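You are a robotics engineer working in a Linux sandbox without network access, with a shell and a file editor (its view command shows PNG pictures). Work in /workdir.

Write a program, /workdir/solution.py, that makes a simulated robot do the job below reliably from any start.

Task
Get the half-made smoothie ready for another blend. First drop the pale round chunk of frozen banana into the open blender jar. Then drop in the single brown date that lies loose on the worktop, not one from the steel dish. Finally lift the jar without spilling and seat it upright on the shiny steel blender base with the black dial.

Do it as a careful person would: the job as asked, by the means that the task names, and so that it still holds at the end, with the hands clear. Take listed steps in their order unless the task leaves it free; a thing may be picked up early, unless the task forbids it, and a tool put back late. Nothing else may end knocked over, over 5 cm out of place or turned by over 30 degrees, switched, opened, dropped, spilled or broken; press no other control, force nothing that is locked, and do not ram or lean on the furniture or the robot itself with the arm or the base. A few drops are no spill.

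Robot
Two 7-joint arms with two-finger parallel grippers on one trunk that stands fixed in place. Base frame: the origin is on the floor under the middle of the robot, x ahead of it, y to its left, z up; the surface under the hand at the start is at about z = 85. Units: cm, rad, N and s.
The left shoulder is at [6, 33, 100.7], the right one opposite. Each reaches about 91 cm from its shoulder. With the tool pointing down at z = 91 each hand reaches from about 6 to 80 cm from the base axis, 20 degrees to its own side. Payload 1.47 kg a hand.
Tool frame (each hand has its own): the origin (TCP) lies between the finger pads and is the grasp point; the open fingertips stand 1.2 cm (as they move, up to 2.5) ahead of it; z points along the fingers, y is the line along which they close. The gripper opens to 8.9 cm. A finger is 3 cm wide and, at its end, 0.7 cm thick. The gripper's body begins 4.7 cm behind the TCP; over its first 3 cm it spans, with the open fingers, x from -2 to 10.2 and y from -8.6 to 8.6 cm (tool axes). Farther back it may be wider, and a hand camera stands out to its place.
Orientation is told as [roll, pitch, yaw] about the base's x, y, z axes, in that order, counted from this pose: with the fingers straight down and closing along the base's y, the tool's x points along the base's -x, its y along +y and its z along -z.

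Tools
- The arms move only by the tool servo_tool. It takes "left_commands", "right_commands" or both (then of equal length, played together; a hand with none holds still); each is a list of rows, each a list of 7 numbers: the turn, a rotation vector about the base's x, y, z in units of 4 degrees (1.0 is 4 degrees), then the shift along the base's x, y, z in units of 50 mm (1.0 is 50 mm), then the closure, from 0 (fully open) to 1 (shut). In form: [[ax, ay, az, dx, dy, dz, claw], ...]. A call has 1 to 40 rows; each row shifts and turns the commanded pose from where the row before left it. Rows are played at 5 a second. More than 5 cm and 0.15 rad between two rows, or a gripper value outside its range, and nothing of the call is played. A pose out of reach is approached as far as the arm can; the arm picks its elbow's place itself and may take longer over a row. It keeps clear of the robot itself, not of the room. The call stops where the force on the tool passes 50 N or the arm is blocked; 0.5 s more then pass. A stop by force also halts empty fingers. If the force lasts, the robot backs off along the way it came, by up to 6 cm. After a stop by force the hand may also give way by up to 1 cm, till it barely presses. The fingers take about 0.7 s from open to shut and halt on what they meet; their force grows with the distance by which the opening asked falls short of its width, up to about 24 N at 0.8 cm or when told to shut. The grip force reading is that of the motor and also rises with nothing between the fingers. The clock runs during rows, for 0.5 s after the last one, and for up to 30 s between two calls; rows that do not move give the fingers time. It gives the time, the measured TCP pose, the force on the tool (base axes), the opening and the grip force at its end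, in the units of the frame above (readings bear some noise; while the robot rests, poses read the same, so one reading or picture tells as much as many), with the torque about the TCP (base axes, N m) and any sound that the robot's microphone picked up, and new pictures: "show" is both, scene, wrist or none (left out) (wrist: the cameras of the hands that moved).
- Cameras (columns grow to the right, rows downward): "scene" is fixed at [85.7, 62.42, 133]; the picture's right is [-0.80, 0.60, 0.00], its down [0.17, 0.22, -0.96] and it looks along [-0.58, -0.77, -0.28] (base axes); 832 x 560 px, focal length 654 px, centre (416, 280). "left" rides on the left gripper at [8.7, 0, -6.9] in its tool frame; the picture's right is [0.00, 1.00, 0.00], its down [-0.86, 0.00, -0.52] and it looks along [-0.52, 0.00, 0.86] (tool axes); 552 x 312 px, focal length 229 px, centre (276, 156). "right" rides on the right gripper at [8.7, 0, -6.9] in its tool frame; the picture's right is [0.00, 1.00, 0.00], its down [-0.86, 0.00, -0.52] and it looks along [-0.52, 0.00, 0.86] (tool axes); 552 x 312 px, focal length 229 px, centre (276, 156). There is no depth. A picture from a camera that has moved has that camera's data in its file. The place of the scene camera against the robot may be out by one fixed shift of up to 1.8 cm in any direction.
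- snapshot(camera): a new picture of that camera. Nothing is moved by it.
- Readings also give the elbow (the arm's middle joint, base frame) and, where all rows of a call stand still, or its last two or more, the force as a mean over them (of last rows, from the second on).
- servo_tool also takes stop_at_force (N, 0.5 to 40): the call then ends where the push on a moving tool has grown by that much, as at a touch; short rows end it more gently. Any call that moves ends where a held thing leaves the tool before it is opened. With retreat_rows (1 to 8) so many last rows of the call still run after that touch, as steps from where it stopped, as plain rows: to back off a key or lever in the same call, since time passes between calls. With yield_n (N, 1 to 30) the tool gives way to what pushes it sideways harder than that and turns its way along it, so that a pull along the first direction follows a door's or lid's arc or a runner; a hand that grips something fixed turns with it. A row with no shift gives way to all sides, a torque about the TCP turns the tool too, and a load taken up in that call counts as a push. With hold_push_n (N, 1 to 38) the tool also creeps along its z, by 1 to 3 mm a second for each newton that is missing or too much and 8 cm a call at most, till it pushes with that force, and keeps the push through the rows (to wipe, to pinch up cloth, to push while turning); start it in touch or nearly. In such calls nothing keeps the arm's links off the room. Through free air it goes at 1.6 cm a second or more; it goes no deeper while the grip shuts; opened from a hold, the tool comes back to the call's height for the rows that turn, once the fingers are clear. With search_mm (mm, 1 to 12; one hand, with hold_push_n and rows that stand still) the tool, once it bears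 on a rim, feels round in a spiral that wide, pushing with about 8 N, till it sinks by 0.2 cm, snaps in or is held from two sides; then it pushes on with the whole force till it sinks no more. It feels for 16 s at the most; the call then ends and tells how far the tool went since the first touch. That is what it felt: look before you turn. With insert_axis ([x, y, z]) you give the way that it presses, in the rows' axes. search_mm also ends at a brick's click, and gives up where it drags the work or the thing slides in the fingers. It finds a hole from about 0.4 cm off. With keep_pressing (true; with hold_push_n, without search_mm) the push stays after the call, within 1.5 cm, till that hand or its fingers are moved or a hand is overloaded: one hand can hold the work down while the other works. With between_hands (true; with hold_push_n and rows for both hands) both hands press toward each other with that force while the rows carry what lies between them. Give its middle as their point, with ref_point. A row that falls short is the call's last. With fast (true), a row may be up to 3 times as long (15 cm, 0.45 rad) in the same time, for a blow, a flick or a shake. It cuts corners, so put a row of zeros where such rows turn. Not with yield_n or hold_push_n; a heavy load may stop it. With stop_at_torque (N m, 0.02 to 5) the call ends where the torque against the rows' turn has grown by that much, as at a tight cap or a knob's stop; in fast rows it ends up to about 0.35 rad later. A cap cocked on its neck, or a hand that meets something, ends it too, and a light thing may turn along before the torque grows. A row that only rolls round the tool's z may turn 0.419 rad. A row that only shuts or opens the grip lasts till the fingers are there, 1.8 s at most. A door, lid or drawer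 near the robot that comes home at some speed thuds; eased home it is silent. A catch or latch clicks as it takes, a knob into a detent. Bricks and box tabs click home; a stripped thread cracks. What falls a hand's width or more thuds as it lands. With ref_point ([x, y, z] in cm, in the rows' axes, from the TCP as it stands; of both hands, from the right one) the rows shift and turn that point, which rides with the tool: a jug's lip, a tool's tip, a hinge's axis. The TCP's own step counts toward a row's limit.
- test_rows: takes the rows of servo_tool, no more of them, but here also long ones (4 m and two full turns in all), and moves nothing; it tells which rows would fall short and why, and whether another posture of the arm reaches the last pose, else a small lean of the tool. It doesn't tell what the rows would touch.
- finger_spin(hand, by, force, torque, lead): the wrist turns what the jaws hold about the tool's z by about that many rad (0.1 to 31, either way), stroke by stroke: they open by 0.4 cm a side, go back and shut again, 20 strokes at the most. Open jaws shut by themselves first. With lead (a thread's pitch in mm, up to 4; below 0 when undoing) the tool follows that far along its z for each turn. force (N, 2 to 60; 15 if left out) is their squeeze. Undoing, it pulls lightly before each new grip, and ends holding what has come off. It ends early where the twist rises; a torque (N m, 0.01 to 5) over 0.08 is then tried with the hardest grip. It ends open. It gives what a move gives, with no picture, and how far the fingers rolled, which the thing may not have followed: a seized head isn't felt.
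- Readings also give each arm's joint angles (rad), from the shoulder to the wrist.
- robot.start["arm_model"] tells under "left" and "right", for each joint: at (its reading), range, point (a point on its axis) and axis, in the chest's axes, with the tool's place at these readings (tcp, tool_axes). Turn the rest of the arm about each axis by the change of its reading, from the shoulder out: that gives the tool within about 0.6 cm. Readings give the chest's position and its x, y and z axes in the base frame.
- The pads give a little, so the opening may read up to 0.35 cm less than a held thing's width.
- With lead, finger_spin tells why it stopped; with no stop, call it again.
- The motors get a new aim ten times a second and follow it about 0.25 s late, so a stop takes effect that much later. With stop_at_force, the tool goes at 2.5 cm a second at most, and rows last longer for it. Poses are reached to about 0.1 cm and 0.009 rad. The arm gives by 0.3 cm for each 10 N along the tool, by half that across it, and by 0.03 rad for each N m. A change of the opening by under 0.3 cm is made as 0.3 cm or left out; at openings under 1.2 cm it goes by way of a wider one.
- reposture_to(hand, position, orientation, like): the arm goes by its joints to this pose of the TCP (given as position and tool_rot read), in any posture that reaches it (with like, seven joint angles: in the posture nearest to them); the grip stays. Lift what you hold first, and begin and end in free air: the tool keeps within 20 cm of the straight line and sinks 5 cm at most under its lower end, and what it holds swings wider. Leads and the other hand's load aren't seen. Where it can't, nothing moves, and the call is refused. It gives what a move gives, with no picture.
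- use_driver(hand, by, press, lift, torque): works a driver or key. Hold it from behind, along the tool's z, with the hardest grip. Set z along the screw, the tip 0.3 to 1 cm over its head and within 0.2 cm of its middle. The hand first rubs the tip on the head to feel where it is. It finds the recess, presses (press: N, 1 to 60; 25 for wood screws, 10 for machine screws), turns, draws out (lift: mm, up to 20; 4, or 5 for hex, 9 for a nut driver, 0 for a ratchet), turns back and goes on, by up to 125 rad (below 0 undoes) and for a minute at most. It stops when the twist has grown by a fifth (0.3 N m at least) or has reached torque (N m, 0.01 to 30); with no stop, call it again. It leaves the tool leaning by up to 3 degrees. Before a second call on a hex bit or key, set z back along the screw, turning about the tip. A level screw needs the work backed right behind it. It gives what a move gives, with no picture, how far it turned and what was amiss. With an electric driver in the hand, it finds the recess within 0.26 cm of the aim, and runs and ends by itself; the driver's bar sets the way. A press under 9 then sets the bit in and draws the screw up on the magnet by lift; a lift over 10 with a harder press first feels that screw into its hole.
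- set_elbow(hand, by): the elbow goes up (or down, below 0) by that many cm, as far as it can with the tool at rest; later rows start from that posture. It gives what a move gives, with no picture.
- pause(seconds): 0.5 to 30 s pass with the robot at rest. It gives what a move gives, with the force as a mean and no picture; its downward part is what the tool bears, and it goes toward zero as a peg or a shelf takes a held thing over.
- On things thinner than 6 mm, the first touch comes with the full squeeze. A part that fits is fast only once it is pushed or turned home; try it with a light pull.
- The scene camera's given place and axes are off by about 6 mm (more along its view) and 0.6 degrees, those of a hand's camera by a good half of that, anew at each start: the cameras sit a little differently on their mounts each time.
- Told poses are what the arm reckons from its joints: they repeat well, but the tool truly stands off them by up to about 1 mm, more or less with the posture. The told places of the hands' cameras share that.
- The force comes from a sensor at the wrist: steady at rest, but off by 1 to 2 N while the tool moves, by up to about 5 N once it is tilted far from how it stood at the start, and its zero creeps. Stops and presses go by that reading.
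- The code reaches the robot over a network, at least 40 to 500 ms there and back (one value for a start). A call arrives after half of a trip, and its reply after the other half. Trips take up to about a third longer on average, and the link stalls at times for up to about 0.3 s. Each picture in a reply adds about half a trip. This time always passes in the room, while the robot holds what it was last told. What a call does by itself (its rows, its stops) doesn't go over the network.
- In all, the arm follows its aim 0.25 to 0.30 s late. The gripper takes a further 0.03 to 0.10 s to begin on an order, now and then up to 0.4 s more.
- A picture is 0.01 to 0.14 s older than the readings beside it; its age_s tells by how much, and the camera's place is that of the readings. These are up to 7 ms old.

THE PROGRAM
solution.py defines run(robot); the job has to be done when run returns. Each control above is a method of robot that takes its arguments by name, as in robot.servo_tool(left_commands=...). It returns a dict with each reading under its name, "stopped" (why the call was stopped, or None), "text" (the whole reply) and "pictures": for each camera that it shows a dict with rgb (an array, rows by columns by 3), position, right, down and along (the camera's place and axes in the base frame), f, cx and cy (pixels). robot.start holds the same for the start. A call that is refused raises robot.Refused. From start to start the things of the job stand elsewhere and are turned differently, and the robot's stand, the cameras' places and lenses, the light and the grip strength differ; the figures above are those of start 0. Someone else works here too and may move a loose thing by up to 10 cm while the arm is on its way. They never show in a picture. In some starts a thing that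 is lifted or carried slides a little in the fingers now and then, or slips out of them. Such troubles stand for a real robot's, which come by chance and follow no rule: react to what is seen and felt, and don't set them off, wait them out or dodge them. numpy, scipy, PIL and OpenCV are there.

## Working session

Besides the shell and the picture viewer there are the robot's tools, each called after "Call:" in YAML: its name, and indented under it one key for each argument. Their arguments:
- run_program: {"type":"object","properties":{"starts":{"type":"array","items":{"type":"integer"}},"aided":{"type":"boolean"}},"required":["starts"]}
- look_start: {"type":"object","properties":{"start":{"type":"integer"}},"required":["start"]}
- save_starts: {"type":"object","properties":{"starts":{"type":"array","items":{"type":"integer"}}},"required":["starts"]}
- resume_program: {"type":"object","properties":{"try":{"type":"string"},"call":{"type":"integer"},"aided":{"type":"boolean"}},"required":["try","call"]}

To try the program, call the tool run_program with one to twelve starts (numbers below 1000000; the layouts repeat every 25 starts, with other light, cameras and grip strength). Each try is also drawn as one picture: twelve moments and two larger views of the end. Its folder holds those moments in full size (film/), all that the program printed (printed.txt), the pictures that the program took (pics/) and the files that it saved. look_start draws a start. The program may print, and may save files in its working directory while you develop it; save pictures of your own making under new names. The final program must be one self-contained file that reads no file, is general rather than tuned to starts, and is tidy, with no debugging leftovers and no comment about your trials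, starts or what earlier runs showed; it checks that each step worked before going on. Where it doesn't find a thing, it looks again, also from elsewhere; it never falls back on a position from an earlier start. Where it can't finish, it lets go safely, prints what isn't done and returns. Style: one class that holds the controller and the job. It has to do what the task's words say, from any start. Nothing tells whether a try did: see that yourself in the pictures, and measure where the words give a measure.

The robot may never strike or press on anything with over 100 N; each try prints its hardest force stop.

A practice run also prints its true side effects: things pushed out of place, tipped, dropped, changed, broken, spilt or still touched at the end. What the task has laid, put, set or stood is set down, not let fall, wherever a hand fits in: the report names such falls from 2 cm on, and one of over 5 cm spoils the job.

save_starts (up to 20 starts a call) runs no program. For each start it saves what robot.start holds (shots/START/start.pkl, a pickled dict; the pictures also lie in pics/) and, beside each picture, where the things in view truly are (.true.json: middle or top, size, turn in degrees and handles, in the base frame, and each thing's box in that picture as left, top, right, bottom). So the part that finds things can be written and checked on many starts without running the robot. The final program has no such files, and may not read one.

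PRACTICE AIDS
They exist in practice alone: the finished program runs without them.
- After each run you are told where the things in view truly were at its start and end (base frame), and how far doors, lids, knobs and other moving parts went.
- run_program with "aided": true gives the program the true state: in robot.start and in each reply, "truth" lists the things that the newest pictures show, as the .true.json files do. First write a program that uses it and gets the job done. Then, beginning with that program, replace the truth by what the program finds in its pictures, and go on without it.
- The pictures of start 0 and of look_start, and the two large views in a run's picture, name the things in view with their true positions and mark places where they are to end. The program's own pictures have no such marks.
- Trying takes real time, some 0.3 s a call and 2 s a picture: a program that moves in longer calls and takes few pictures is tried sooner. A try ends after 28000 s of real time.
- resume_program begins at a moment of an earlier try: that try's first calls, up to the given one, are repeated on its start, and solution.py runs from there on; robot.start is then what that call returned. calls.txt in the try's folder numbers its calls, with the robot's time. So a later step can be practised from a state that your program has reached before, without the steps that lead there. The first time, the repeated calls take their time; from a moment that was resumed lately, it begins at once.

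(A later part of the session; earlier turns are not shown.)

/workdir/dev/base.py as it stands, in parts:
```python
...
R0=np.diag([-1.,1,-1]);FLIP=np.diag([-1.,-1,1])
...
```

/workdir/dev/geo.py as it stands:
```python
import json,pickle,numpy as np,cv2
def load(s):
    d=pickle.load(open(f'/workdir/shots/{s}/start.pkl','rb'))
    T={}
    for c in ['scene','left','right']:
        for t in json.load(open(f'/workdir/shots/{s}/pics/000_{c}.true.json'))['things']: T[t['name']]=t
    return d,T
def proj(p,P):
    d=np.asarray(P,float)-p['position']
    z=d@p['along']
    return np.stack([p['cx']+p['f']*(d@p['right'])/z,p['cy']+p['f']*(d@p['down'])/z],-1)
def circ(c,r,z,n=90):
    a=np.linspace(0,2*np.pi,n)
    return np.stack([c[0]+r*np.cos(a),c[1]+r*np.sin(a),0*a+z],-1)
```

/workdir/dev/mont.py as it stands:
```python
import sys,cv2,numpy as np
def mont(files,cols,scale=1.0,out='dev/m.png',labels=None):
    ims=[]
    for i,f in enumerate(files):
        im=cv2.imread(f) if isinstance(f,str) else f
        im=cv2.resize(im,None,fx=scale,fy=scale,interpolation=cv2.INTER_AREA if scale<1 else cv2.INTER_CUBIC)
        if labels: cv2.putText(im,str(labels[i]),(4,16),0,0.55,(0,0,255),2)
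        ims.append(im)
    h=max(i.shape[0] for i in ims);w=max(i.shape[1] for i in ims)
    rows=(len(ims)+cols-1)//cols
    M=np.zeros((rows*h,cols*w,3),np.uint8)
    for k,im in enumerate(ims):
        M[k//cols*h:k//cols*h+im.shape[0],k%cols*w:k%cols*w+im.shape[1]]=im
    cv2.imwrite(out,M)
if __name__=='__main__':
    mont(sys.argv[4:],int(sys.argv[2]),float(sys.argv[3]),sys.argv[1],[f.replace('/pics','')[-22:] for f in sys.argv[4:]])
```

```bash
cd /workdir; r=$(ls -d runs/* | tail -1); echo $r; sed -E 's/\[[-0-9. ,]*\] F/F/; s/ w 0.6.*[0-9] / /; s/ seat.*//' $r/printed.txt | sed -E 'N;s/\n   jar/ jar/;P;D' | cut -c1-420 | head -90
```

```text
runs/008_start0
t 10.8 right [41.96, -34.99, 87.09] F [0.2, 0.1, 0.7] T [-0.01, 0.02, -0.01] w 6.01 0.2 STOP
t 17.3 right [41.98, -35.0, 87.35] F [0.0, -0.2, 0.5] T [0.03, 0.03, 0.01] w 4.5 0.1 STOP
t 23.3 right [42.05, -35.05, 87.46] F [0.5, -0.3, 0.4] T [0.04, 0.03, 0.0] w 3.19 0.1 STOP
t 29.2 right [42.0, -34.96, 87.49] F [0.3, -0.1, 0.0] T [0.01, 0.02, 0.0] w 2.01 0.0 STOP jar [47.2, 12.4, 94.4] tilt 0 yaw 128.0 [85.0, 103.8]
   jar [47.1, 12.5, 94.4] tilt 0 yaw 126.0 [85.0, 103.8] jar [47.1, 12.7, 111.2] tilt 1 yaw 126.0 [101.7, 120.8]
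   jar [68.6, 12.0, 109.7] tilt 0 yaw 126.0 [100.3, 119.1]
builtin offset (0.3, 0)
t 54.8 left [68.59, 18.32, 114.26] F [-0.8, 0.0, -5.0] T [0.36, 0.17, -0.02] STOP jar [68.9, 12.0, 106.8] tilt 0 yaw 126.0 [97.4, 116.2]
None ['time: 72.0', "left joints allow a turn about the tool's z of: [3.316, -2.793]", 'the left tool went since the first touch: [-0.65, 0.07, 0.13]']
t 72.0 left [67.91, 18.37, 114.39] F [-1.1, -0.7, -2.9] T [0.06, 0.18, 0.02]  jar [68.5, 12.1, 106.9] tilt 2 yaw 127.0 [97.3, 116.5]
builtin offset (0, 0.35)
t 76.5 left [68.46, 18.59, 115.69] F [0.2, -0.3, -4.0] T [0.52, 0.08, 0.05] STOP jar [69.0, 12.4, 108.1] tilt 2 yaw 127.0 [98.5, 117.8]
stopped in row 4 (left hand): it sank and bears again, or is held from two sides; the commanded pose is now the measured one ['time: 93.9', "left joints allow a turn about the tool's z of: [3.142, -2.967]", 'the left tool went since the first touch: [-0.12, -0.08, -1.47]', 'stopped in row 4 (left hand): it sank and bears again, or is held from two sides; the commanded pose is now the measured one']
t 93.9 left [68.26, 18.53, 114.22] F [-0.1, -0.3, -2.7] T [0.33, 0.11, 0.05] STOP jar [68.4, 12.1, 106.9] tilt 1 yaw 125.0 [97.3, 116.4]
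builtin offset (-0.4, -0.3)
t 98.5 left [67.93, 17.95, 115.62] F [0.2, 0.3, -5.6] T [0.36, 0.07, 0.0] STOP jar [68.1, 11.5, 108.2] tilt 1 yaw 125.0 [98.7, 117.8]
None ['time: 115.4', "left joints allow a turn about the tool's z of: [3.142, -2.967]", 'the left tool went since the first touch: [0.37, 0.43, -0.04]']
t 115.4 left [68.32, 18.38, 115.57] F [-0.9, 0.4, -3.2] T [0.48, 0.2, -0.01]  jar [68.3, 12.0, 108.2] tilt 1 yaw 124.0 [98.7, 117.7]
builtin offset (0.5, -0.4)
t 119.7 left [68.91, 17.75, 115.49] F [0.0, 0.7, -4.6] T [0.35, 0.08, -0.02] STOP jar [69.0, 11.3, 108.1] tilt 1 yaw 124.0 [98.6, 117.7]
None ['time: 136.9', "left joints allow a turn about the tool's z of: [3.142, -2.967]", 'the left tool went since the first touch: [0.41, -0.09, -0.13]']
t 136.9 left [69.34, 17.62, 115.39] F [-1.7, -0.4, -1.9] T [0.18, 0.0, -0.06] w 0.71 23.5  jar [69.1, 11.1, 108.2] tilt 2 yaw 121.0 [98.5, 117.9]
tilt 3 offset (0.3, 0)
t 143.1 left [69.01, 18.3, 115.27] F [-0.1, 0.1, -5.4] T [0.36, -0.04, 0.0] w 0.71 24.1 STOP jar [68.4, 11.7, 108.1] tilt 4 yaw 121.0 [98.3, 117.9]
t 145.9 left [69.85, 18.32, 115.33] F [-2.5, 3.0, -2.2] T [0.51, 0.37, -0.23] w 0.71 23.6  jar [69.1, 11.8, 108.1] tilt 4 yaw 121.0 [98.2, 118.0]
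t 148.7 left [69.06, 18.36, 115.27] F [-0.2, 2.6, 1.4] T [0.52, 0.53, -0.08] w 0.71 23.7  jar [68.7, 11.8, 108.1] tilt 2 yaw 121.0 [98.3, 117.8]
t 150.3 left [69.08, 18.21, 115.31] F [-0.4, 0.7, -4.3] T [0.38, -0.02, 0.0] w 0.71 23.4 STOP jar [68.7, 11.7, 108.1] tilt 2 yaw 121.0 [98.4, 117.8]
tilt 3 offset (-0.3, 0)
t 156.8 left [68.44, 18.08, 115.36] F [0.1, 0.4, -4.5] T [0.46, -0.1, 0.01] w 0.71 24.1 STOP jar [67.7, 11.6, 108.2] tilt 4 yaw 121.0 [98.2, 118.1]
t 159.6 left [69.31, 18.25, 115.27] F [-1.0, 0.7, -2.4] T [0.26, 0.0, -0.03] w 0.71 23.6  jar [68.5, 11.7, 108.1] tilt 5 yaw 121.0 [98.2, 118.1]
t 162.4 left [68.39, 18.33, 115.41] F [1.5, 0.6, 4.0] T [0.3, 0.11, 0.06] w 0.71 23.7  jar [68.1, 11.7, 108.2] tilt 3 yaw 121.0 [98.4, 118.0]
t 164.2 left [68.39, 18.33, 115.4] F [1.2, 0.2, -0.6] T [0.39, -0.01, 0.06] w 0.71 23.7 STOP jar [68.1, 11.7, 108.2] tilt 3 yaw 121.0 [98.4, 118.0]
tilt 3 offset (0, 0.3)
t 170.8 left [68.8, 18.41, 115.36] F [0.2, -0.3, -5.3] T [0.47, -0.16, 0.05] w 0.71 24.0 STOP jar [68.0, 11.9, 108.2] tilt 4 yaw 121.0 [98.2, 118.1]
t 173.4 left [69.62, 18.54, 115.21] F [0.5, -0.2, -4.1] T [0.49, 0.01, 0.03] w 0.71 24.3  jar [68.8, 12.0, 108.0] tilt 5 yaw 120.0 [98.0, 118.0]
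t 176.1 left [68.7, 18.59, 115.41] F [1.4, 1.3, 4.2] T [0.37, 0.13, 0.01] w 0.71 24.3  jar [68.3, 12.1, 108.2] tilt 2 yaw 121.0 [98.5, 117.9]
t 177.9 left [68.75, 18.58, 115.4] F [0.6, 0.2, -1.1] T [0.45, 0.04, 0.04] w 0.71 23.5 STOP jar [68.3, 12.1, 108.2] tilt 2 yaw 121.0 [98.5, 117.9]
tilt 3 offset (0, -0.3)
t 184.4 left [68.74, 17.78, 115.38] F [-0.1, 0.5, -4.8] T [0.36, -0.18, 0.05] w 0.71 24.2 STOP jar [68.0, 11.3, 108.2] tilt 4 yaw 121.0 [98.3, 118.2]
t 187.2 left [69.6, 17.95, 115.38] F [-1.1, -0.3, -1.4] T [-0.01, -0.02, -0.08] w 0.71 23.7  jar [68.8, 11.3, 108.3] tilt 5 yaw 120.0 [98.3, 118.2]
t 190.0 left [68.74, 17.93, 115.29] F [2.8, 0.0, 4.0] T [0.04, 0.08, 0.14] w 0.71 23.8  jar [68.3, 11.3, 108.1] tilt 3 yaw 121.0 [98.3, 118.0]
t 191.6 left [68.76, 17.93, 115.27] F [1.9, -0.1, -1.7] T [0.2, -0.05, 0.09] w 0.71 23.9 STOP jar [68.3, 11.3, 108.1] tilt 3 yaw 121.0 [98.3, 118.0]
tilt 3 offset (0.3, 0.3)
t 198.1 left [69.05, 18.49, 115.37] F [0.2, -0.6, -5.5] T [0.43, -0.06, 0.05] w 0.71 24.0 STOP jar [68.3, 12.0, 108.2] tilt 4 yaw 121.0 [98.2, 118.1]
t 201.0 left [69.92, 18.45, 115.16] F [0.0, -0.3, -6.9] T [0.52, -0.07, 0.04] w 0.71 24.0  jar [69.1, 12.0, 107.9] tilt 4 yaw 121.0 [97.9, 117.9]
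t 203.8 left [68.96, 18.5, 115.31] F [2.3, 1.2, 3.6] T [0.36, 0.07, 0.08] w 0.71 24.0  jar [68.6, 12.0, 108.1] tilt 2 yaw 121.0 [98.4, 117.8]
t 205.6 left [68.94, 18.54, 115.3] F [0.6, 0.6, -2.6] T [0.38, 0.01, 0.03] w 0.71 24.2 STOP jar [68.5, 12.0, 108.1] tilt 3 yaw 121.0 [98.3, 117.9]
tilt 3 offset (-0.3, -0.4)
t 212.3 left [68.43, 17.77, 115.36] F [0.3, 0.7, -5.0] T [0.38, -0.06, 0.01] w 0.71 24.3 STOP jar [67.7, 11.2, 108.2] tilt 5 yaw 121.0 [98.2, 118.2]
t 215.1 left [69.28, 17.8, 115.37] F [-1.1, 0.2, -1.4] T [0.02, -0.05, -0.06] w 0.71 23.5  jar [68.5, 11.2, 108.3] tilt 5 yaw 121.0 [98.3, 118.2]
t 217.8 left [68.47, 17.79, 115.31] F [2.2, 0.0, 3.1] T [0.11, 0.05, 0.1] w 0.71 23.9  jar [68.1, 11.2, 108.2] tilt 3 yaw 121.0 [98.3, 118.0]
t 219.7 left [68.43, 17.83, 115.31] F [0.8, -0.1, -1.7] T [0.38, -0.01, 0.08] w 0.71 24.2 STOP jar [68.1, 11.2, 108.2] tilt 3 yaw 121.0 [98.3, 118.0]
tilt 5 offset (0.3, 0)
t 226.2 left [69.64, 18.14, 115.34] F [0.3, 0.7, -4.7] T [0.4, -0.11, 0.04] w 0.71 24.6 STOP jar [68.7, 11.6, 108.2] tilt 6 yaw 121.0 [97.9, 118.4]
t 229.0 left [70.5, 18.28, 115.33] F [-1.4, 2.0, -2.2] T [0.36, 0.16, -0.15] w 0.71 24.0  jar [69.4, 11.8, 108.2] tilt 7 yaw 120.0 [97.8, 118.5]
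t 232.8 left [69.07, 18.34, 115.29] F [1.5, 2.1, 2.4] T [0.42, 0.23, -0.02] w 0.71 23.6  jar [68.6, 11.8, 108.1] tilt 2 yaw 121.0 [98.3, 117.8]
t 234.5 left [69.01, 18.24, 115.3] F [-0.5, 0.5, -2.9] T [0.26, 0.24, -0.04] w 0.71 23.6 STOP jar [68.5, 11.7, 108.1] tilt 3 yaw 121.0 [98.3, 117.8]
tilt 5 offset (-0.3, 0)
t 241.0 left [69.04, 18.17, 115.3] F [-0.2, 0.0, -5.9] T [0.4, -0.15, 0.03] w 0.71 23.8 STOP jar [68.0, 11.7, 108.1] tilt 6 yaw 120.0 [97.9, 118.4]
t 243.8 left [69.89, 18.24, 115.27] F [-1.6, 2.4, -2.3] T [0.32, 0.16, -0.18] w 0.71 24.1  jar [68.8, 11.7, 108.1] tilt 7 yaw 120.0 [97.8, 118.4]
t 247.6 left [68.47, 18.12, 115.38] F [2.7, 0.5, 4.6] T [0.2, -0.06, 0.09] w 0.71 23.8  jar [68.1, 11.6, 108.2] tilt 2 yaw 121.0 [98.4, 117.9]
t 249.3 left [68.42, 18.15, 115.38] F [0.6, 0.3, -2.2] T [0.3, 0.03, 0.01] w 0.71 24.1 STOP jar [68.0, 11.6, 108.2] tilt 2 yaw 121.0 [98.4, 118.0]
tilt 5 offset (0, 0.3)
t 255.9 left [69.39, 18.54, 115.32] F [0.1, -0.2, -5.3] T [0.47, -0.16, 0.04] w 0.71 23.8 STOP jar [68.4, 12.0, 108.1] tilt 6 yaw 121.0 [97.9, 118.4]
t 258.5 left [70.27, 18.5, 115.13] F [-0.6, 0.2, -6.0] T [0.44, -0.1, 0.0] w 0.71 24.4  jar [69.2, 12.0, 108.0] tilt 6 yaw 121.0 [97.7, 118.2]
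t 262.2 left [68.79, 18.61, 115.34] F [2.6, -0.1, 3.1] T [0.2, -0.08, 0.15] w 0.71 23.6  jar [68.4, 12.0, 108.2] tilt 3 yaw 121.0 [98.4, 118.0]
t 263.9 left [68.79, 18.59, 115.35] F [0.7, 0.1, -2.1] T [0.37, 0.06, 0.04] w 0.71 23.9 STOP jar [68.4, 12.0, 108.2] tilt 3 yaw 121.0 [98.4, 118.0]
tilt 5 offset (0, -0.3)
t 270.4 left [69.31, 17.83, 115.43] F [-0.5, 0.5, -4.6] T [0.39, -0.09, 0.0] w 0.71 24.3 STOP jar [68.3, 11.3, 108.3] tilt 6 yaw 121.0 [98.0, 118.5]
t 273.2 left [70.14, 18.03, 115.36] F [-2.8, 1.6, -1.9] T [0.23, 0.31, -0.27] w 0.71 24.0  jar [69.0, 11.5, 108.3] tilt 7 yaw 120.0 [97.9, 118.6]
t 277.0 left [68.83, 17.93, 115.29] F [2.4, 0.7, 3.5] T [0.14, 0.09, 0.09] w 0.71 24.0  jar [68.4, 11.4, 108.1] tilt 3 yaw 121.0 [98.3, 117.9]
t 278.8 left [68.81, 17.93, 115.27] F [0.9, 0.1, -2.1] T [0.32, 0.06, 0.04] w 0.71 23.9 STOP jar [68.3, 11.3, 108.1] tilt 3 yaw 121.0 [98.3, 118.0]
tilt 5 offset (0.3, 0.3)
t 286.0 left [69.62, 18.57, 115.19] F [0.2, -0.4, -5.7] T [0.36, -0.16, 0.04] w 0.71 24.2 STOP jar [68.6, 12.0, 108.0] tilt 6 yaw 121.0 [97.8, 118.3]
t 288.8 left [70.47, 18.51, 115.09] F [-1.1, 1.6, -3.1] T [0.36, 0.03, -0.08] w 0.71 24.2  jar [69.4, 12.0, 107.9] tilt 7 yaw 121.0 [97.6, 118.3]
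t 292.6 left [69.02, 18.51, 115.29] F [2.1, 2.1, 4.2] T [0.25, 0.3, -0.01] w 0.71 23.4  jar [68.6, 12.0, 108.1] tilt 2 yaw 121.0 [98.3, 117.8]
t 294.3 left [68.98, 18.43, 115.29] F [-0.5, 0.1, -2.6] T [0.31, 0.16, 0.0] w 0.71 23.9 STOP jar [68.5, 11.9, 108.1] tilt 3 yaw 121.0 [98.3, 117.9]
tilt 5 offset (-0.3, -0.4)
t 301.6 left [69.11, 17.72, 115.43] F [-0.3, 0.3, -5.2] T [0.31, -0.16, 0.02] w 0.71 23.8 STOP jar [68.1, 11.2, 108.3] tilt 7 yaw 121.0 [98.0, 118.6]
t 304.2 left [69.86, 17.86, 115.39] F [-2.4, 1.1, -2.1] T [0.2, 0.19, -0.19] w 0.71 24.5  jar [68.7, 11.3, 108.3] tilt 7 yaw 120.0 [97.9, 118.6]
t 307.9 left [68.42, 17.75, 115.31] F [2.4, -0.5, 3.0] T [0.09, -0.04, 0.16] w 0.71 23.4  jar [68.1, 11.1, 108.2] tilt 3 yaw 121.0 [98.3, 118.0]
t 309.7 left [68.39, 17.81, 115.3] F [1.1, -0.6, -1.0] T [0.3, 0.02, 0.09] w 0.71 23.9 STOP jar [68.0, 11.2, 108.2] tilt 3 yaw 121.0 [98.3, 118.0]
```

```bash
cd /workdir
cat > dev/e4.py <<'E'
import pickle
import numpy as np
from scipy.spatial.transform import Rotation
np.set_printoptions(precision=2,suppress=True,linewidth=170)
DOWN=np.diag([-1.,1,-1]);SIDE={'left':1,'right':-1}
def axes(p): return Rotation.from_euler('xyz',p[3:],degrees=True).as_matrix()@DOWN
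class J:
    def __init__(s,robot):
        s.robot=robot;s.last=robot.start;s.claw={'left':0.,'right':0.};s.T={};s.log=[];s.prev={}
        s.aim={h:np.r_[s.last[h+'_position'],np.degrees(s.last[h+'_tool_rot'])] for h in SIDE}
        s.note(robot.start,'start')
    def note(s,o,tag):
        s.last=o
        for t in o.get('truth',[]): s.T[t['name']]=t
        keep={k:dict(s.T[k]) for k in ['frozen banana chunk','blender jar','pitted date','blender seat'] if k in s.T}
        for c,p in o.get('pictures',{}).items():
            if c!='scene': s.log.append(dict(tag=tag,cam=c,pic=p,T=keep,read={k:v for k,v in o.items() if k.startswith(c+'_')}))
        ch=''
        for k,t in keep.items():
            c=t.get('centre',t.get('top'))
            if k in s.prev and (np.linalg.norm(np.subtract(c,s.prev[k]))>0.25): ch+=f" {k.split()[1]} {c} tilt {t.get('tilt')} yaw {t.get('yaw')}"
            s.prev[k]=c
        h=getattr(s,'h','left')
        print(o['time'],tag,o[h+'_position'],'Fz',o[h+'_force'][2],'w',o[h+'_gripper_width'],o[h+'_gripper_force'],ch,o['stopped'] or '',[l for l in o['text'].split('\n') if not l.startswith(('left','right','chest','time','stopped'))] or '')
    def rows(s,h,goal,step):
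        a=s.aim[h];n=int(max(1,np.ceil(np.linalg.norm(goal[:3]-a[:3])/step),np.ceil(np.linalg.norm(goal[3:]-a[3:])/6.5)))
        P=np.linspace(a,goal,n+1);R=Rotation.from_euler('xyz',P[:,3:],degrees=True)
        w=(R[1:]*R[:-1].inv()).as_rotvec()/np.radians(4)
        return np.c_[w,np.diff(P[:,:3],axis=0)/5,np.full(n,s.claw[h])].tolist()
    def move(s,h,goal,tag,step=4,look=True,**kw):
        s.h=h;goal=np.array(goal,float);rows=s.rows(h,goal,step)
        while rows:
            part,rows=rows[:40],rows[40:]
            o=s.robot.servo_tool(**{h+'_commands':part},**({'show':'wrist'} if look and not rows else {}),**kw);s.note(o,tag)
        s.aim[h]=goal
        if o['stopped']: s.aim[h][:3]=o[h+'_position']
    def grip(s,h,w,tag,n=4):
        s.claw[h]=float(np.clip(1-w/8.9,0,1));s.note(s.robot.servo_tool(**{h+'_commands':[[0]*6+[s.claw[h]]]*n},show='wrist'),tag)
    def at(s,k): return np.array(s.T[k].get('centre',s.T[k].get('top')))
    def az(s,h,p): return np.degrees(np.arctan2(p[1]-33*SIDE[h],p[0]-6))
    def above(s,h,p,z,back=0):
        a=s.az(h,p);d=np.array([np.cos(np.radians(a)),np.sin(np.radians(a))])
        return np.r_[p[:2]-back*d,z,0,31,a+180*SIDE[h]]
    def fetch(s,h,k,opening,shut):
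        for attempt in range(3):
            p=s.at(k);s.claw[h]=1-opening/8.9
            s.move(h,s.above(h,p,112,4),k+' survey')
            for z in [110,97,91,87.75]:
                for i in range(3):
                    p=s.at(k);a=s.az(h,p)+180*SIDE[h]
                    if 'date' in k: a=a+(s.T[k]['yaw']+90-a+90)%180-90
                    s.move(h,np.r_[p[:2],z,0,0,a],k+f' z{z}',step=3)
                    if np.linalg.norm(s.at(k)-p)<0.5: break
                    if z<100: s.move(h,np.r_[s.aim[h][:2],110,s.aim[h][3:]],k+' up');z=110
            s.grip(h,shut,k+' held')
            s.move(h,np.r_[s.aim[h][:2],112,s.aim[h][3:]],k+' lifted',step=3)
            if s.at(k)[2]<100: continue
            for i in range(3):
                j=s.at('blender jar');s.move(h,s.above(h,j,113,2),k+' overjar')
                if np.linalg.norm(s.at('blender jar')-j)<0.5: break
            if s.at(k)[2]<100: continue
            s.move(h,s.above(h,j,104.5,1),k+' injar',step=2)
            s.grip(h,opening,k+' released',n=6)
            s.move(h,s.above(h,j,113,4),k+' after')
            if np.linalg.norm(s.at(k)[:2]-j[:2])<5: break
        s.move(h,np.r_[40,32*SIDE[h],116,0,31,180*SIDE[h]],k+' park')
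    def jar(s):
        h='left';s.claw[h]=0.5
        R=Rotation.from_euler('yx',[-30,-9],degrees=True)*Rotation.from_euler('z',180,degrees=True)
        e=R.as_euler('xyz',degrees=True);e[2]%=360
        seat=s.at('blender seat')
        s.move(h,np.r_[seat+[-4,0,17],0,31,180],'seat top')
        s.move(h,np.r_[seat+[-0.45,6.3,16.8],e],'seat pinchview')
        for i in range(3):
            j=s.at('blender jar');p=np.r_[j[:2]+[-0.45,6.3],101.8,e]
            s.move(h,p+[-2,0,12,0,0,0],'jar hover')
            if np.linalg.norm(s.at('blender jar')-j)>0.3: continue
            s.move(h,p-np.r_[axes(p)[:,2]*6.5,0,0,0],'jar pre')
            if np.linalg.norm(s.at('blender jar')-j)<0.3: break
        s.move(h,p,'jar at',step=1.5);s.grip(h,0,'jar held')
        s.move(h,p+[0,0,3,0,0,0],'jar lift3',step=1)
        s.move(h,p+[0,0,17,0,0,0],'jar lift',step=2)
        q=np.r_[s.at('blender seat')+[-0.45,6.3,19.8],e]
        s.move(h,q,'jar over',step=2)
        for i in range(4):
            q=s.aim[h].copy();q[:2]+=s.at('blender seat')[:2]-s.at('blender jar')[:2];q[2]=116.6
            s.move(h,q,'jar aligned',step=1)
            s.move(h,q-[0,0,3,0,0,0],'jar touch',step=0.2,stop_at_force=3)
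            if s.at('blender jar')[2]<107.1:break
            s.move(h,q,'jar up',step=1,look=False)
        s.grip(h,4.4,'jar released')
        s.move(h,s.aim[h]-np.r_[axes(p)[:,2]*9,0,0,0],'jar left',step=2)
def run(robot):
    j=J(robot)
    try:
        j.fetch('left','frozen banana chunk',6.5,0)
        j.fetch('right','pitted date',5,0)
        j.jar()
    finally: pickle.dump(j.log,open('log.pkl','wb'))
E
cp dev/e4.py solution.py
```

```text
(no output)
```

Call:
run_program:
  starts: [1,2,3,4]
  aided: true

```text
start 1: the program ran to its end; ended at 91 s after 37 calls; force stops 0; side effects: none; picture: runs/009_start1/film.png
truly, at the start (base frame, cm): frozen banana chunk middle [51.0, 24.2, 86.2], turned 141.0 degrees; blender jar middle [45.9, -4.4, 94.4], turned 45.0 degrees; pitted date middle [53.8, -34.8, 85.8], turned 0.0 degrees; blender seat top [68.8, 11.9, 97.4], turned -90.0 degrees
truly, at the end (base frame, cm): blender jar middle [68.8, 12.0, 106.8], turned 45.0 degrees; blender seat top [68.8, 11.9, 97.4], turned -90.0 degrees; blender base middle [68.8, 11.9, 91.9], turned -90.0 degrees; blender speed dial middle [61.7, 7.1, 89.0], turned to 0.0 degrees (shut 0.0, open 100.0); plastic milk jug middle [66.1, 40.5, 92.5], turned 120.0 degrees; tall glass middle [83.0, 40.5, 91.8], turned -90.0 degrees; blender cord middle [69.8, -43.2, 86.3]
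truly, parts that move: blender drive coupling turns from 0 (shut) to 360 (open) degrees: 0 at the start, 0 to 0 on the way, 0 at the end; blender speed dial turns from 0 (shut) to 100 (open) degrees: 0 at the start, 0 to 0 on the way, 0 at the end; left cupboard door turns from 0 (shut) to 108 (open) degrees: 0 at the start, 0 to 0 on the way, 0 at the end; microwave power dial turns from 0 (shut) to 180 (open) degrees: 180 at the start, 180 to 180 on the way, 180 at the end; microwave door turns from 0 (shut) to 100 (open) degrees: 0 at the start, 0 to 0 on the way, 0 at the end; microwave timer dial turns from 0 (shut) to 300 (open) degrees: 0 at the start, 0 to 0 on the way, 0 at the end
83] Fz 0.1 w 5.0 0.1   
38.5 pitted date z110 [53.98, -34.99, 109.93] Fz -0.1 w 5.0 0.0   
40.4 pitted date z97 [54.01, -34.91, 96.91] Fz 0.2 w 5.0 0.1   
41.6 pitted date z91 [53.98, -34.89, 90.97] Fz 0.3 w 5.0 0.1   
42.9 pitted date z87.75 [54.0, -34.83, 87.7] Fz -0.1 w 5.0 0.0   
44.9 pitted date held [53.98, -34.9, 87.65] Fz -0.2 w 1.88 20.8   
47.6 pitted date lifted [53.98, -34.91, 111.81] Fz -0.6 w 1.88 20.6  date [54.0, -34.8, 110.0] tilt 6 yaw 0.0  
52.5 pitted date overjar [44.4, -5.69, 112.84] Fz 0.0 w 1.8 20.4  date [45.1, -5.2, 111.4] tilt 34 yaw 118.0  
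54.3 pitted date injar [45.14, -5.09, 104.35] Fz 0.5 w 1.8 20.4  date [45.8, -4.6, 102.8] tilt 34 yaw 118.0  
56.8 pitted date released [45.14, -5.1, 104.39] Fz 0.6 w 5.0 0.0  date [49.0, -4.3, 89.2] tilt 115 yaw 135.0  
58.2 pitted date after [42.71, -6.9, 112.87] Fz 0.2 w 5.0 0.0   
60.6 pitted date park [40.11, -32.16, 115.88] Fz -0.7 w 5.0 0.1   
63.2 seat top [64.85, 11.87, 114.15] Fz -0.5 w 4.4 0.0   
64.7 seat pinchview [68.43, 18.41, 114.03] Fz 0.2 w 4.4 0.0   
67.9 jar hover [43.59, 1.98, 113.68] Fz -0.1 w 4.4 0.0   
69.1 jar pre [42.32, 2.8, 107.14] Fz 0.0 w 4.4 0.0   
71.0 jar at [45.62, 1.95, 101.61] Fz 0.0 w 4.4 0.0   
73.0 jar held [45.6, 1.89, 101.65] Fz 0.5 w 0.64 21.1   
74.7 jar lift3 [45.64, 2.04, 104.55] Fz -7.2 w 0.68 21.0  banana [45.2, -2.1, 93.4] tilt 142 yaw -47.0 jar [46.0, -4.0, 97.1] tilt 1 yaw 45.0 date [48.6, -3.5, 91.7] tilt 138 yaw 98.0  
77.7 jar lift [45.55, 1.94, 118.68] Fz -7.3 w 0.68 21.3  banana [44.3, -2.1, 105.5] tilt 161 yaw -69.0 jar [45.9, -4.2, 110.8] tilt 1 yaw 45.0 date [48.5, -3.9, 104.9] tilt 114 yaw 62.0  
81.7 jar over [68.45, 18.18, 117.04] Fz -7.5 w 0.68 20.9  banana [68.1, 14.8, 103.5] tilt 172 yaw -39.0 jar [68.8, 12.0, 109.1] tilt 1 yaw 45.0 date [71.7, 12.3, 103.3] tilt 116 yaw 47.0  
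82.7 jar aligned [68.45, 18.17, 116.45] Fz -7.1 w 0.68 21.0  banana [67.9, 14.8, 102.9] tilt 176 yaw -44.0 jar [68.8, 12.0, 108.5] tilt 1 yaw 45.0 date [71.6, 12.3, 102.7] tilt 115 yaw 44.0  
85.8 jar touch [68.49, 18.15, 114.64] Fz -6.4 w 0.64 20.9  banana [67.8, 14.6, 101.0] tilt 171 yaw -87.0 jar [68.8, 11.9, 106.8] tilt 0 yaw 45.0 date [71.6, 12.3, 100.9] tilt 115 yaw 45.0 stopped in row 11 (left hand): the force on the tool changed by as much as was asked; the commanded pose now lies on the row's line, as far along as the tool got 
88.6 jar released [68.54, 18.17, 114.61] Fz -0.1 w 4.44 0.1   
90.5 jar left [63.97, 19.38, 122.34] Fz -0.5 w 4.44 0.0

start 2: the program ran to its end; ended at 85 s after 37 calls; force stops 0; side effects: none; picture: runs/009_start2/film.png
truly, at the start (base frame, cm): frozen banana chunk middle [59.2, 31.8, 86.2], turned 103.0 degrees; blender jar middle [44.3, -3.7, 94.4], turned -18.0 degrees; pitted date middle [56.5, -34.4, 85.8], turned -70.0 degrees; blender seat top [73.8, 6.9, 97.4], turned -90.0 degrees
truly, at the end (base frame, cm): blender jar middle [73.8, 6.9, 106.8], turned -19.0 degrees; blender base middle [73.8, 6.9, 91.9], turned -90.0 degrees; blender speed dial middle [66.7, 2.1, 89.0], turned to 0.0 degrees (shut 0.0, open 100.0); plastic milk jug middle [70.1, 34.6, 92.5], turned 115.0 degrees; tall glass middle [88.0, 35.5, 91.8], turned -90.0 degrees
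truly, parts that move: blender drive coupling turns from 0 (shut) to 360 (open) degrees: 0 at the start, 0 to 0 on the way, 0 at the end; blender speed dial turns from 0 (shut) to 100 (open) degrees: 0 at the start, 0 to 0 on the way, 0 at the end; top drawer slides from 0 (shut) to 475 (open) mm: 0 at the start, 0 to 0 on the way, 0 at the end; second drawer slides from 0 (shut) to 475 (open) mm: 0 at the start, 0 to 0 on the way, 0 at the end; microwave door turns from 0 (shut) to 100 (open) degrees: 0 at the start, 0 to 0 on the way, 0 at the end; microwave power dial turns from 0 (shut) to 180 (open) degrees: 180 at the start, 180 to 180 on the way, 180 at the end; microwave timer dial turns from 0 (shut) to 300 (open) degrees: 0 at the start, 0 to 0 on the way, 0 at the end; food processor dial turns from 0 (shut) to 60 (open) degrees: 0 at the start, 0 to 0 on the way, 0 at the end
46, -34.38, 96.96] Fz -0.1 w 5.02 0.0   
38.9 pitted date z91 [56.52, -34.4, 90.89] Fz 0.1 w 5.02 0.1   
40.0 pitted date z87.75 [56.5, -34.38, 87.7] Fz -0.4 w 5.02 0.0   
41.8 pitted date held [56.5, -34.39, 87.68] Fz -0.3 w 1.86 27.9   
44.5 pitted date lifted [56.42, -34.39, 111.92] Fz 0.1 w 1.86 27.8  date [56.4, -34.4, 110.0] tilt 0 yaw -70.0  
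46.9 pitted date overjar [42.72, -4.94, 112.8] Fz 0.2 w 1.79 27.8  date [43.5, -4.4, 111.3] tilt 33 yaw -46.0  
48.7 pitted date injar [43.47, -4.2, 104.34] Fz -0.5 w 1.79 28.1  date [44.2, -3.7, 102.8] tilt 33 yaw -46.0  
50.9 pitted date released [43.57, -4.29, 104.35] Fz -0.6 w 4.98 0.2  date [47.4, -2.3, 89.4] tilt 101 yaw -143.0  
52.2 pitted date after [41.17, -6.15, 112.82] Fz -0.3 w 4.98 0.0   
54.3 pitted date park [39.98, -32.01, 115.83] Fz -0.6 w 4.98 0.0   
56.9 seat top [69.8, 6.94, 114.29] Fz -0.3 w 4.48 0.2   
58.8 seat pinchview [73.3, 13.14, 114.09] Fz -0.9 w 4.48 0.0   
62.0 jar hover [41.87, 2.67, 113.76] Fz -0.5 w 4.48 0.0   
63.1 jar pre [40.61, 3.47, 107.33] Fz -0.4 w 4.48 0.0   
64.8 jar at [43.87, 2.59, 101.79] Fz -0.5 w 4.48 0.1   
67.4 jar held [43.85, 2.64, 101.76] Fz -0.2 w 0.72 27.3  banana [43.3, -6.3, 89.0] tilt 168 yaw -176.0 date [47.4, -4.3, 88.4] tilt 180 yaw 162.0  
68.7 jar lift3 [43.73, 2.64, 104.68] Fz -8.1 w 0.68 27.5  banana [43.2, -5.9, 92.4] tilt 170 yaw -166.0 jar [44.0, -3.5, 97.2] tilt 1 yaw -19.0 date [47.3, -4.3, 91.3] tilt 179 yaw 162.0  
71.5 jar lift [43.77, 2.62, 118.77] Fz -7.8 w 0.68 27.5  banana [43.3, -6.0, 106.0] tilt 172 yaw -158.0 jar [44.1, -3.6, 111.4] tilt 1 yaw -19.0 date [46.7, -5.4, 105.4] tilt 179 yaw 155.0  
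75.5 jar over [73.18, 13.16, 117.16] Fz -7.8 w 0.68 27.5  banana [72.6, 4.4, 104.5] tilt 168 yaw -146.0 jar [73.5, 6.9, 109.7] tilt 1 yaw -19.0 date [76.1, 4.8, 103.8] tilt 179 yaw 138.0  
76.4 jar aligned [73.5, 13.15, 116.56] Fz -7.5 w 0.68 27.7  banana [72.8, 4.5, 103.7] tilt 171 yaw -155.0 jar [73.8, 6.9, 109.2] tilt 1 yaw -19.0 date [76.1, 5.0, 103.2] tilt 179 yaw 139.0  
80.1 jar touch [73.49, 13.15, 114.18] Fz -4.8 w 0.68 28.2  banana [72.7, 4.3, 101.3] tilt 173 yaw -148.0 jar [73.8, 6.9, 106.8] tilt 0 yaw -19.0 date [76.4, 4.7, 100.8] tilt 180 yaw 141.0 stopped in row 15 (left hand): the force on the tool changed by as much as was asked; the commanded pose now lies on the row's line, as far along as the tool got 
82.7 jar released [73.57, 13.14, 114.16] Fz -0.5 w 4.37 0.1   
84.5 jar left [69.04, 14.36, 121.83] Fz -0.3 w 4.37 0.1

start 3: the program ran to its end; ended at 97 s after 37 calls; force stops 0; side effects: none; picture: runs/009_start3/film.png
truly, at the start (base frame, cm): frozen banana chunk middle [58.2, 52.6, 86.2], turned 9.0 degrees; blender jar middle [51.6, 11.0, 94.4], turned 128.0 degrees; pitted date middle [50.4, -8.9, 85.8], turned 17.0 degrees; blender seat top [73.8, 6.9, 97.4], turned -90.0 degrees
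truly, at the end (base frame, cm): blender jar middle [73.8, 7.0, 106.8], turned 131.0 degrees; blender seat top [73.8, 6.9, 97.4], turned -90.0 degrees; blender base middle [73.8, 6.9, 91.9], turned -90.0 degrees; blender speed dial middle [66.7, 2.1, 89.0], turned to 0.0 degrees (shut 0.0, open 100.0); plastic milk jug middle [71.1, 35.5, 92.5], turned 120.0 degrees; tall glass middle [88.0, 35.5, 91.8], turned -90.0 degrees
truly, parts that move: kitchen scale tare button slides from 0 (shut) to 2 (open) mm: -0 at the start, -0 to -0 on the way, -0 at the end; top drawer slides from 0 (shut) to 475 (open) mm: 0 at the start, 0 to 0 on the way, 0 at the end; second drawer slides from 0 (shut) to 475 (open) mm: 0 at the start, 0 to 0 on the way, 0 at the end; third drawer slides from 0 (shut) to 475 (open) mm: 0 at the start, 0 to 0 on the way, 0 at the end; blender drive coupling turns from 0 (shut) to 360 (open) degrees: 0 at the start, 0 to 0 on the way, 0 at the end; blender speed dial turns from 0 (shut) to 100 (open) degrees: 0 at the start, 0 to 0 on the way, 0 at the end
 [50.5, -8.81, 96.99] Fz 1.0 w 4.99 0.0   
44.8 pitted date z91 [50.55, -8.79, 91.04] Fz 0.5 w 4.99 0.0   
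46.4 pitted date z87.75 [50.5, -8.8, 87.75] Fz 0.2 w 4.99 0.0   
48.5 pitted date held [50.49, -8.82, 87.74] Fz 0.4 w 1.88 27.4   
51.5 pitted date lifted [50.47, -8.83, 111.93] Fz 0.5 w 1.8 28.2  date [50.5, -8.9, 110.1] tilt 12 yaw 17.0  
54.8 pitted date overjar [50.24, 9.68, 112.88] Fz 0.4 w 1.8 27.8  date [50.8, 10.3, 111.3] tilt 35 yaw -38.0  
56.7 pitted date injar [50.98, 10.38, 104.45] Fz 0.2 w 1.8 28.0  date [51.6, 11.0, 102.9] tilt 35 yaw -38.0  
59.1 pitted date released [51.01, 10.38, 104.43] Fz 0.6 w 4.96 0.0  banana [54.5, 12.2, 89.2] tilt 104 yaw -130.0 date [52.4, 14.5, 89.4] tilt 106 yaw -73.0  
60.6 pitted date after [48.8, 8.26, 112.91] Fz 0.7 w 4.96 0.0   
63.9 pitted date park [40.08, -31.98, 115.88] Fz 0.4 w 4.96 0.0   
67.7 seat top [69.84, 6.85, 114.48] Fz -0.5 w 4.41 0.0   
69.8 seat pinchview [73.37, 13.07, 114.13] Fz -0.4 w 4.41 0.0   
73.0 jar hover [49.27, 17.22, 113.72] Fz -0.4 w 4.41 0.2   
74.6 jar pre [47.93, 18.14, 107.25] Fz -0.6 w 4.41 0.0   
77.3 jar at [51.16, 17.27, 101.76] Fz -0.6 w 4.41 0.1   
79.5 jar held [51.14, 17.28, 101.77] Fz -0.3 w 0.67 28.2   
81.2 jar lift3 [51.14, 17.28, 104.66] Fz -8.0 w 0.67 27.9  banana [54.5, 11.4, 93.2] tilt 129 yaw -151.0 jar [51.6, 11.1, 97.2] tilt 1 yaw 128.0 date [53.5, 13.9, 92.2] tilt 120 yaw -97.0  
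84.3 jar lift [51.18, 17.19, 118.79] Fz -8.3 w 0.67 28.1  banana [54.4, 11.4, 105.8] tilt 178 yaw -146.0 jar [51.6, 11.0, 111.4] tilt 1 yaw 128.0 date [52.7, 13.8, 105.4] tilt 179 yaw -98.0  
87.7 jar over [73.37, 13.17, 117.11] Fz -7.5 w 0.67 28.1  banana [76.6, 7.8, 103.6] tilt 173 yaw -141.0 jar [74.0, 6.9, 109.3] tilt 1 yaw 129.0 date [74.6, 10.1, 103.4] tilt 179 yaw -94.0  
88.8 jar aligned [73.21, 13.17, 116.64] Fz -7.8 w 0.67 27.9  banana [76.4, 7.6, 103.0] tilt 172 yaw -148.0 jar [73.8, 6.9, 108.8] tilt 1 yaw 129.0 date [74.4, 9.9, 102.9] tilt 179 yaw -94.0  
92.2 jar touch [73.2, 13.19, 114.63] Fz -6.5 w 0.67 27.8  banana [76.5, 7.6, 101.1] tilt 172 yaw -144.0 jar [73.8, 6.9, 106.8] tilt 1 yaw 129.0 date [74.6, 10.0, 100.9] tilt 179 yaw -94.0 stopped in row 12 (left hand): the force on the tool changed by as much as was asked; the commanded pose now lies on the row's line, as far along as the tool got 
95.2 jar released [73.18, 13.14, 114.59] Fz -0.3 w 4.32 0.1  banana [76.3, 7.8, 100.9] tilt 171 yaw -141.0  
97.1 jar left [68.66, 14.4, 122.27] Fz -0.6 w 4.32 0.1

start 4: the program ran to its end; ended at 99 s after 37 calls; force stops 0; side effects: none; picture: runs/009_start4/film.png
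truly, at the start (base frame, cm): frozen banana chunk middle [44.7, 36.5, 86.2], turned -47.0 degrees; blender jar middle [40.7, 12.4, 94.4], turned -125.0 degrees; pitted date middle [36.5, -14.1, 85.8], turned 130.0 degrees; blender seat top [68.8, 6.9, 97.4], turned -90.0 degrees
truly, at the end (base frame, cm): blender jar middle [68.9, 6.9, 106.8], turned -125.0 degrees; blender base middle [68.8, 6.9, 91.9], turned -90.0 degrees; blender speed dial middle [61.7, 2.1, 89.0], turned to 0.0 degrees (shut 0.0, open 100.0); plastic milk jug middle [66.1, 35.5, 92.5], turned 120.0 degrees; tall glass middle [83.0, 35.5, 91.8], turned -90.0 degrees; blender cord middle [69.8, -48.2, 86.3]
truly, parts that move: blender drive coupling turns from 0 (shut) to 360 (open) degrees: 0 at the start, 0 to 0 on the way, 0 at the end; blender speed dial turns from 0 (shut) to 100 (open) degrees: 0 at the start, 0 to 0 on the way, 0 at the end; top drawer slides from 0 (shut) to 475 (open) mm: 0 at the start, 0 to 0 on the way, 0 at the end; second drawer slides from 0 (shut) to 475 (open) mm: 0 at the start, 0 to 0 on the way, 0 at the end
7 [36.48, -14.1, 96.86] Fz 0.0 w 5.0 0.1   
43.4 pitted date z91 [36.47, -14.14, 90.89] Fz -0.2 w 5.0 0.2   
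45.1 pitted date z87.75 [36.49, -14.18, 87.67] Fz 0.1 w 5.0 0.0   
47.5 pitted date held [36.48, -14.18, 87.69] Fz 0.0 w 1.88 27.8   
50.6 pitted date lifted [36.5, -14.22, 111.84] Fz -0.3 w 1.84 27.9  date [36.5, -14.2, 110.0] tilt 0 yaw 130.0  
53.2 pitted date overjar [39.48, 10.81, 112.88] Fz -0.2 w 1.84 27.8  date [40.1, 11.7, 111.3] tilt 31 yaw 143.0  
55.4 pitted date injar [40.07, 11.6, 104.33] Fz -0.1 w 1.84 27.9  date [40.7, 12.4, 102.7] tilt 31 yaw 143.0  
58.2 pitted date released [40.09, 11.59, 104.37] Fz 0.1 w 5.0 0.0  date [40.9, 15.7, 89.0] tilt 135 yaw -128.0  
60.1 pitted date after [38.23, 9.2, 112.86] Fz -0.4 w 5.0 0.1   
63.7 pitted date park [39.99, -32.11, 115.84] Fz 0.0 w 5.0 0.0   
67.5 seat top [64.83, 6.99, 114.33] Fz -0.8 w 4.4 0.0   
69.9 seat pinchview [68.35, 13.13, 113.98] Fz -1.0 w 4.4 0.0   
73.6 jar hover [38.35, 18.76, 113.56] Fz -1.0 w 4.4 0.1   
75.2 jar pre [37.13, 19.63, 107.15] Fz -1.0 w 4.4 0.0   
77.5 jar at [40.3, 18.7, 101.58] Fz -1.1 w 4.4 0.0   
79.9 jar held [40.34, 18.74, 101.62] Fz -0.6 w 0.72 27.5  banana [38.2, 13.9, 89.0] tilt 163 yaw 43.0 date [40.6, 15.7, 88.6] tilt 131 yaw -102.0  
81.9 jar lift3 [40.34, 18.83, 104.56] Fz -8.0 w 0.72 27.8  banana [38.3, 14.0, 92.6] tilt 175 yaw 60.0 jar [40.7, 12.7, 97.2] tilt 1 yaw -124.0 date [41.4, 15.9, 91.4] tilt 165 yaw -92.0  
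84.5 jar lift [40.36, 18.79, 118.6] Fz -8.3 w 0.72 28.1  banana [38.5, 14.4, 107.0] tilt 166 yaw 69.0 jar [40.8, 12.6, 111.3] tilt 0 yaw -124.0 date [41.8, 15.8, 105.5] tilt 169 yaw -105.0  
88.7 jar over [68.38, 13.17, 116.88] Fz -7.9 w 0.72 28.3  banana [67.1, 8.3, 104.3] tilt 170 yaw 90.0 jar [68.8, 6.9, 109.6] tilt 0 yaw -124.0 date [69.5, 10.0, 103.6] tilt 180 yaw -105.0  
90.1 jar aligned [68.46, 13.26, 116.35] Fz -8.3 w 0.72 27.7  banana [67.2, 9.1, 103.6] tilt 177 yaw 87.0 jar [68.9, 7.0, 109.1] tilt 0 yaw -124.0 date [70.0, 10.2, 103.1] tilt 180 yaw -109.0  
94.0 jar touch [68.46, 13.17, 114.04] Fz -6.7 w 0.72 28.5  banana [67.5, 9.1, 101.0] tilt 171 yaw 93.0 jar [68.8, 6.9, 106.8] tilt 0 yaw -124.0 date [70.4, 9.8, 100.8] tilt 180 yaw -120.0 stopped in row 14 (left hand): the force on the tool changed by as much as was asked; the commanded pose now lies on the row's line, as far along as the tool got 
96.4 jar released [68.47, 13.18, 114.04] Fz -0.9 w 4.36 0.2   
98.6 jar left [63.86, 14.42, 121.71] Fz -1.2 w 4.36 0.0
```

```bash
cd /workdir; sed -i "s/if not l.startswith(('left','right','chest','time','stopped'))\] or '')/if not l.startswith(('left','right','chest','time','stopped'))] or '',file=LOG,flush=True)/; s/^DOWN=/LOG=open('log.txt','w')\nDOWN=/" dev/e4.py; sed -i "s/^LOG=open.*//; s/^def run(robot):/def run(robot):\n    global LOG;LOG=open('log.txt','w')/" dev/e4.py; cp dev/e4.py solution.py; for s in 1 2 3 4; do cp runs/009_start$s/printed.txt runs/009_start$s/log.txt; done; ls runs/009_start1
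```

```text
calls.txt
film
film.png
log.pkl
log.txt
pics
printed.txt
solution.py
```

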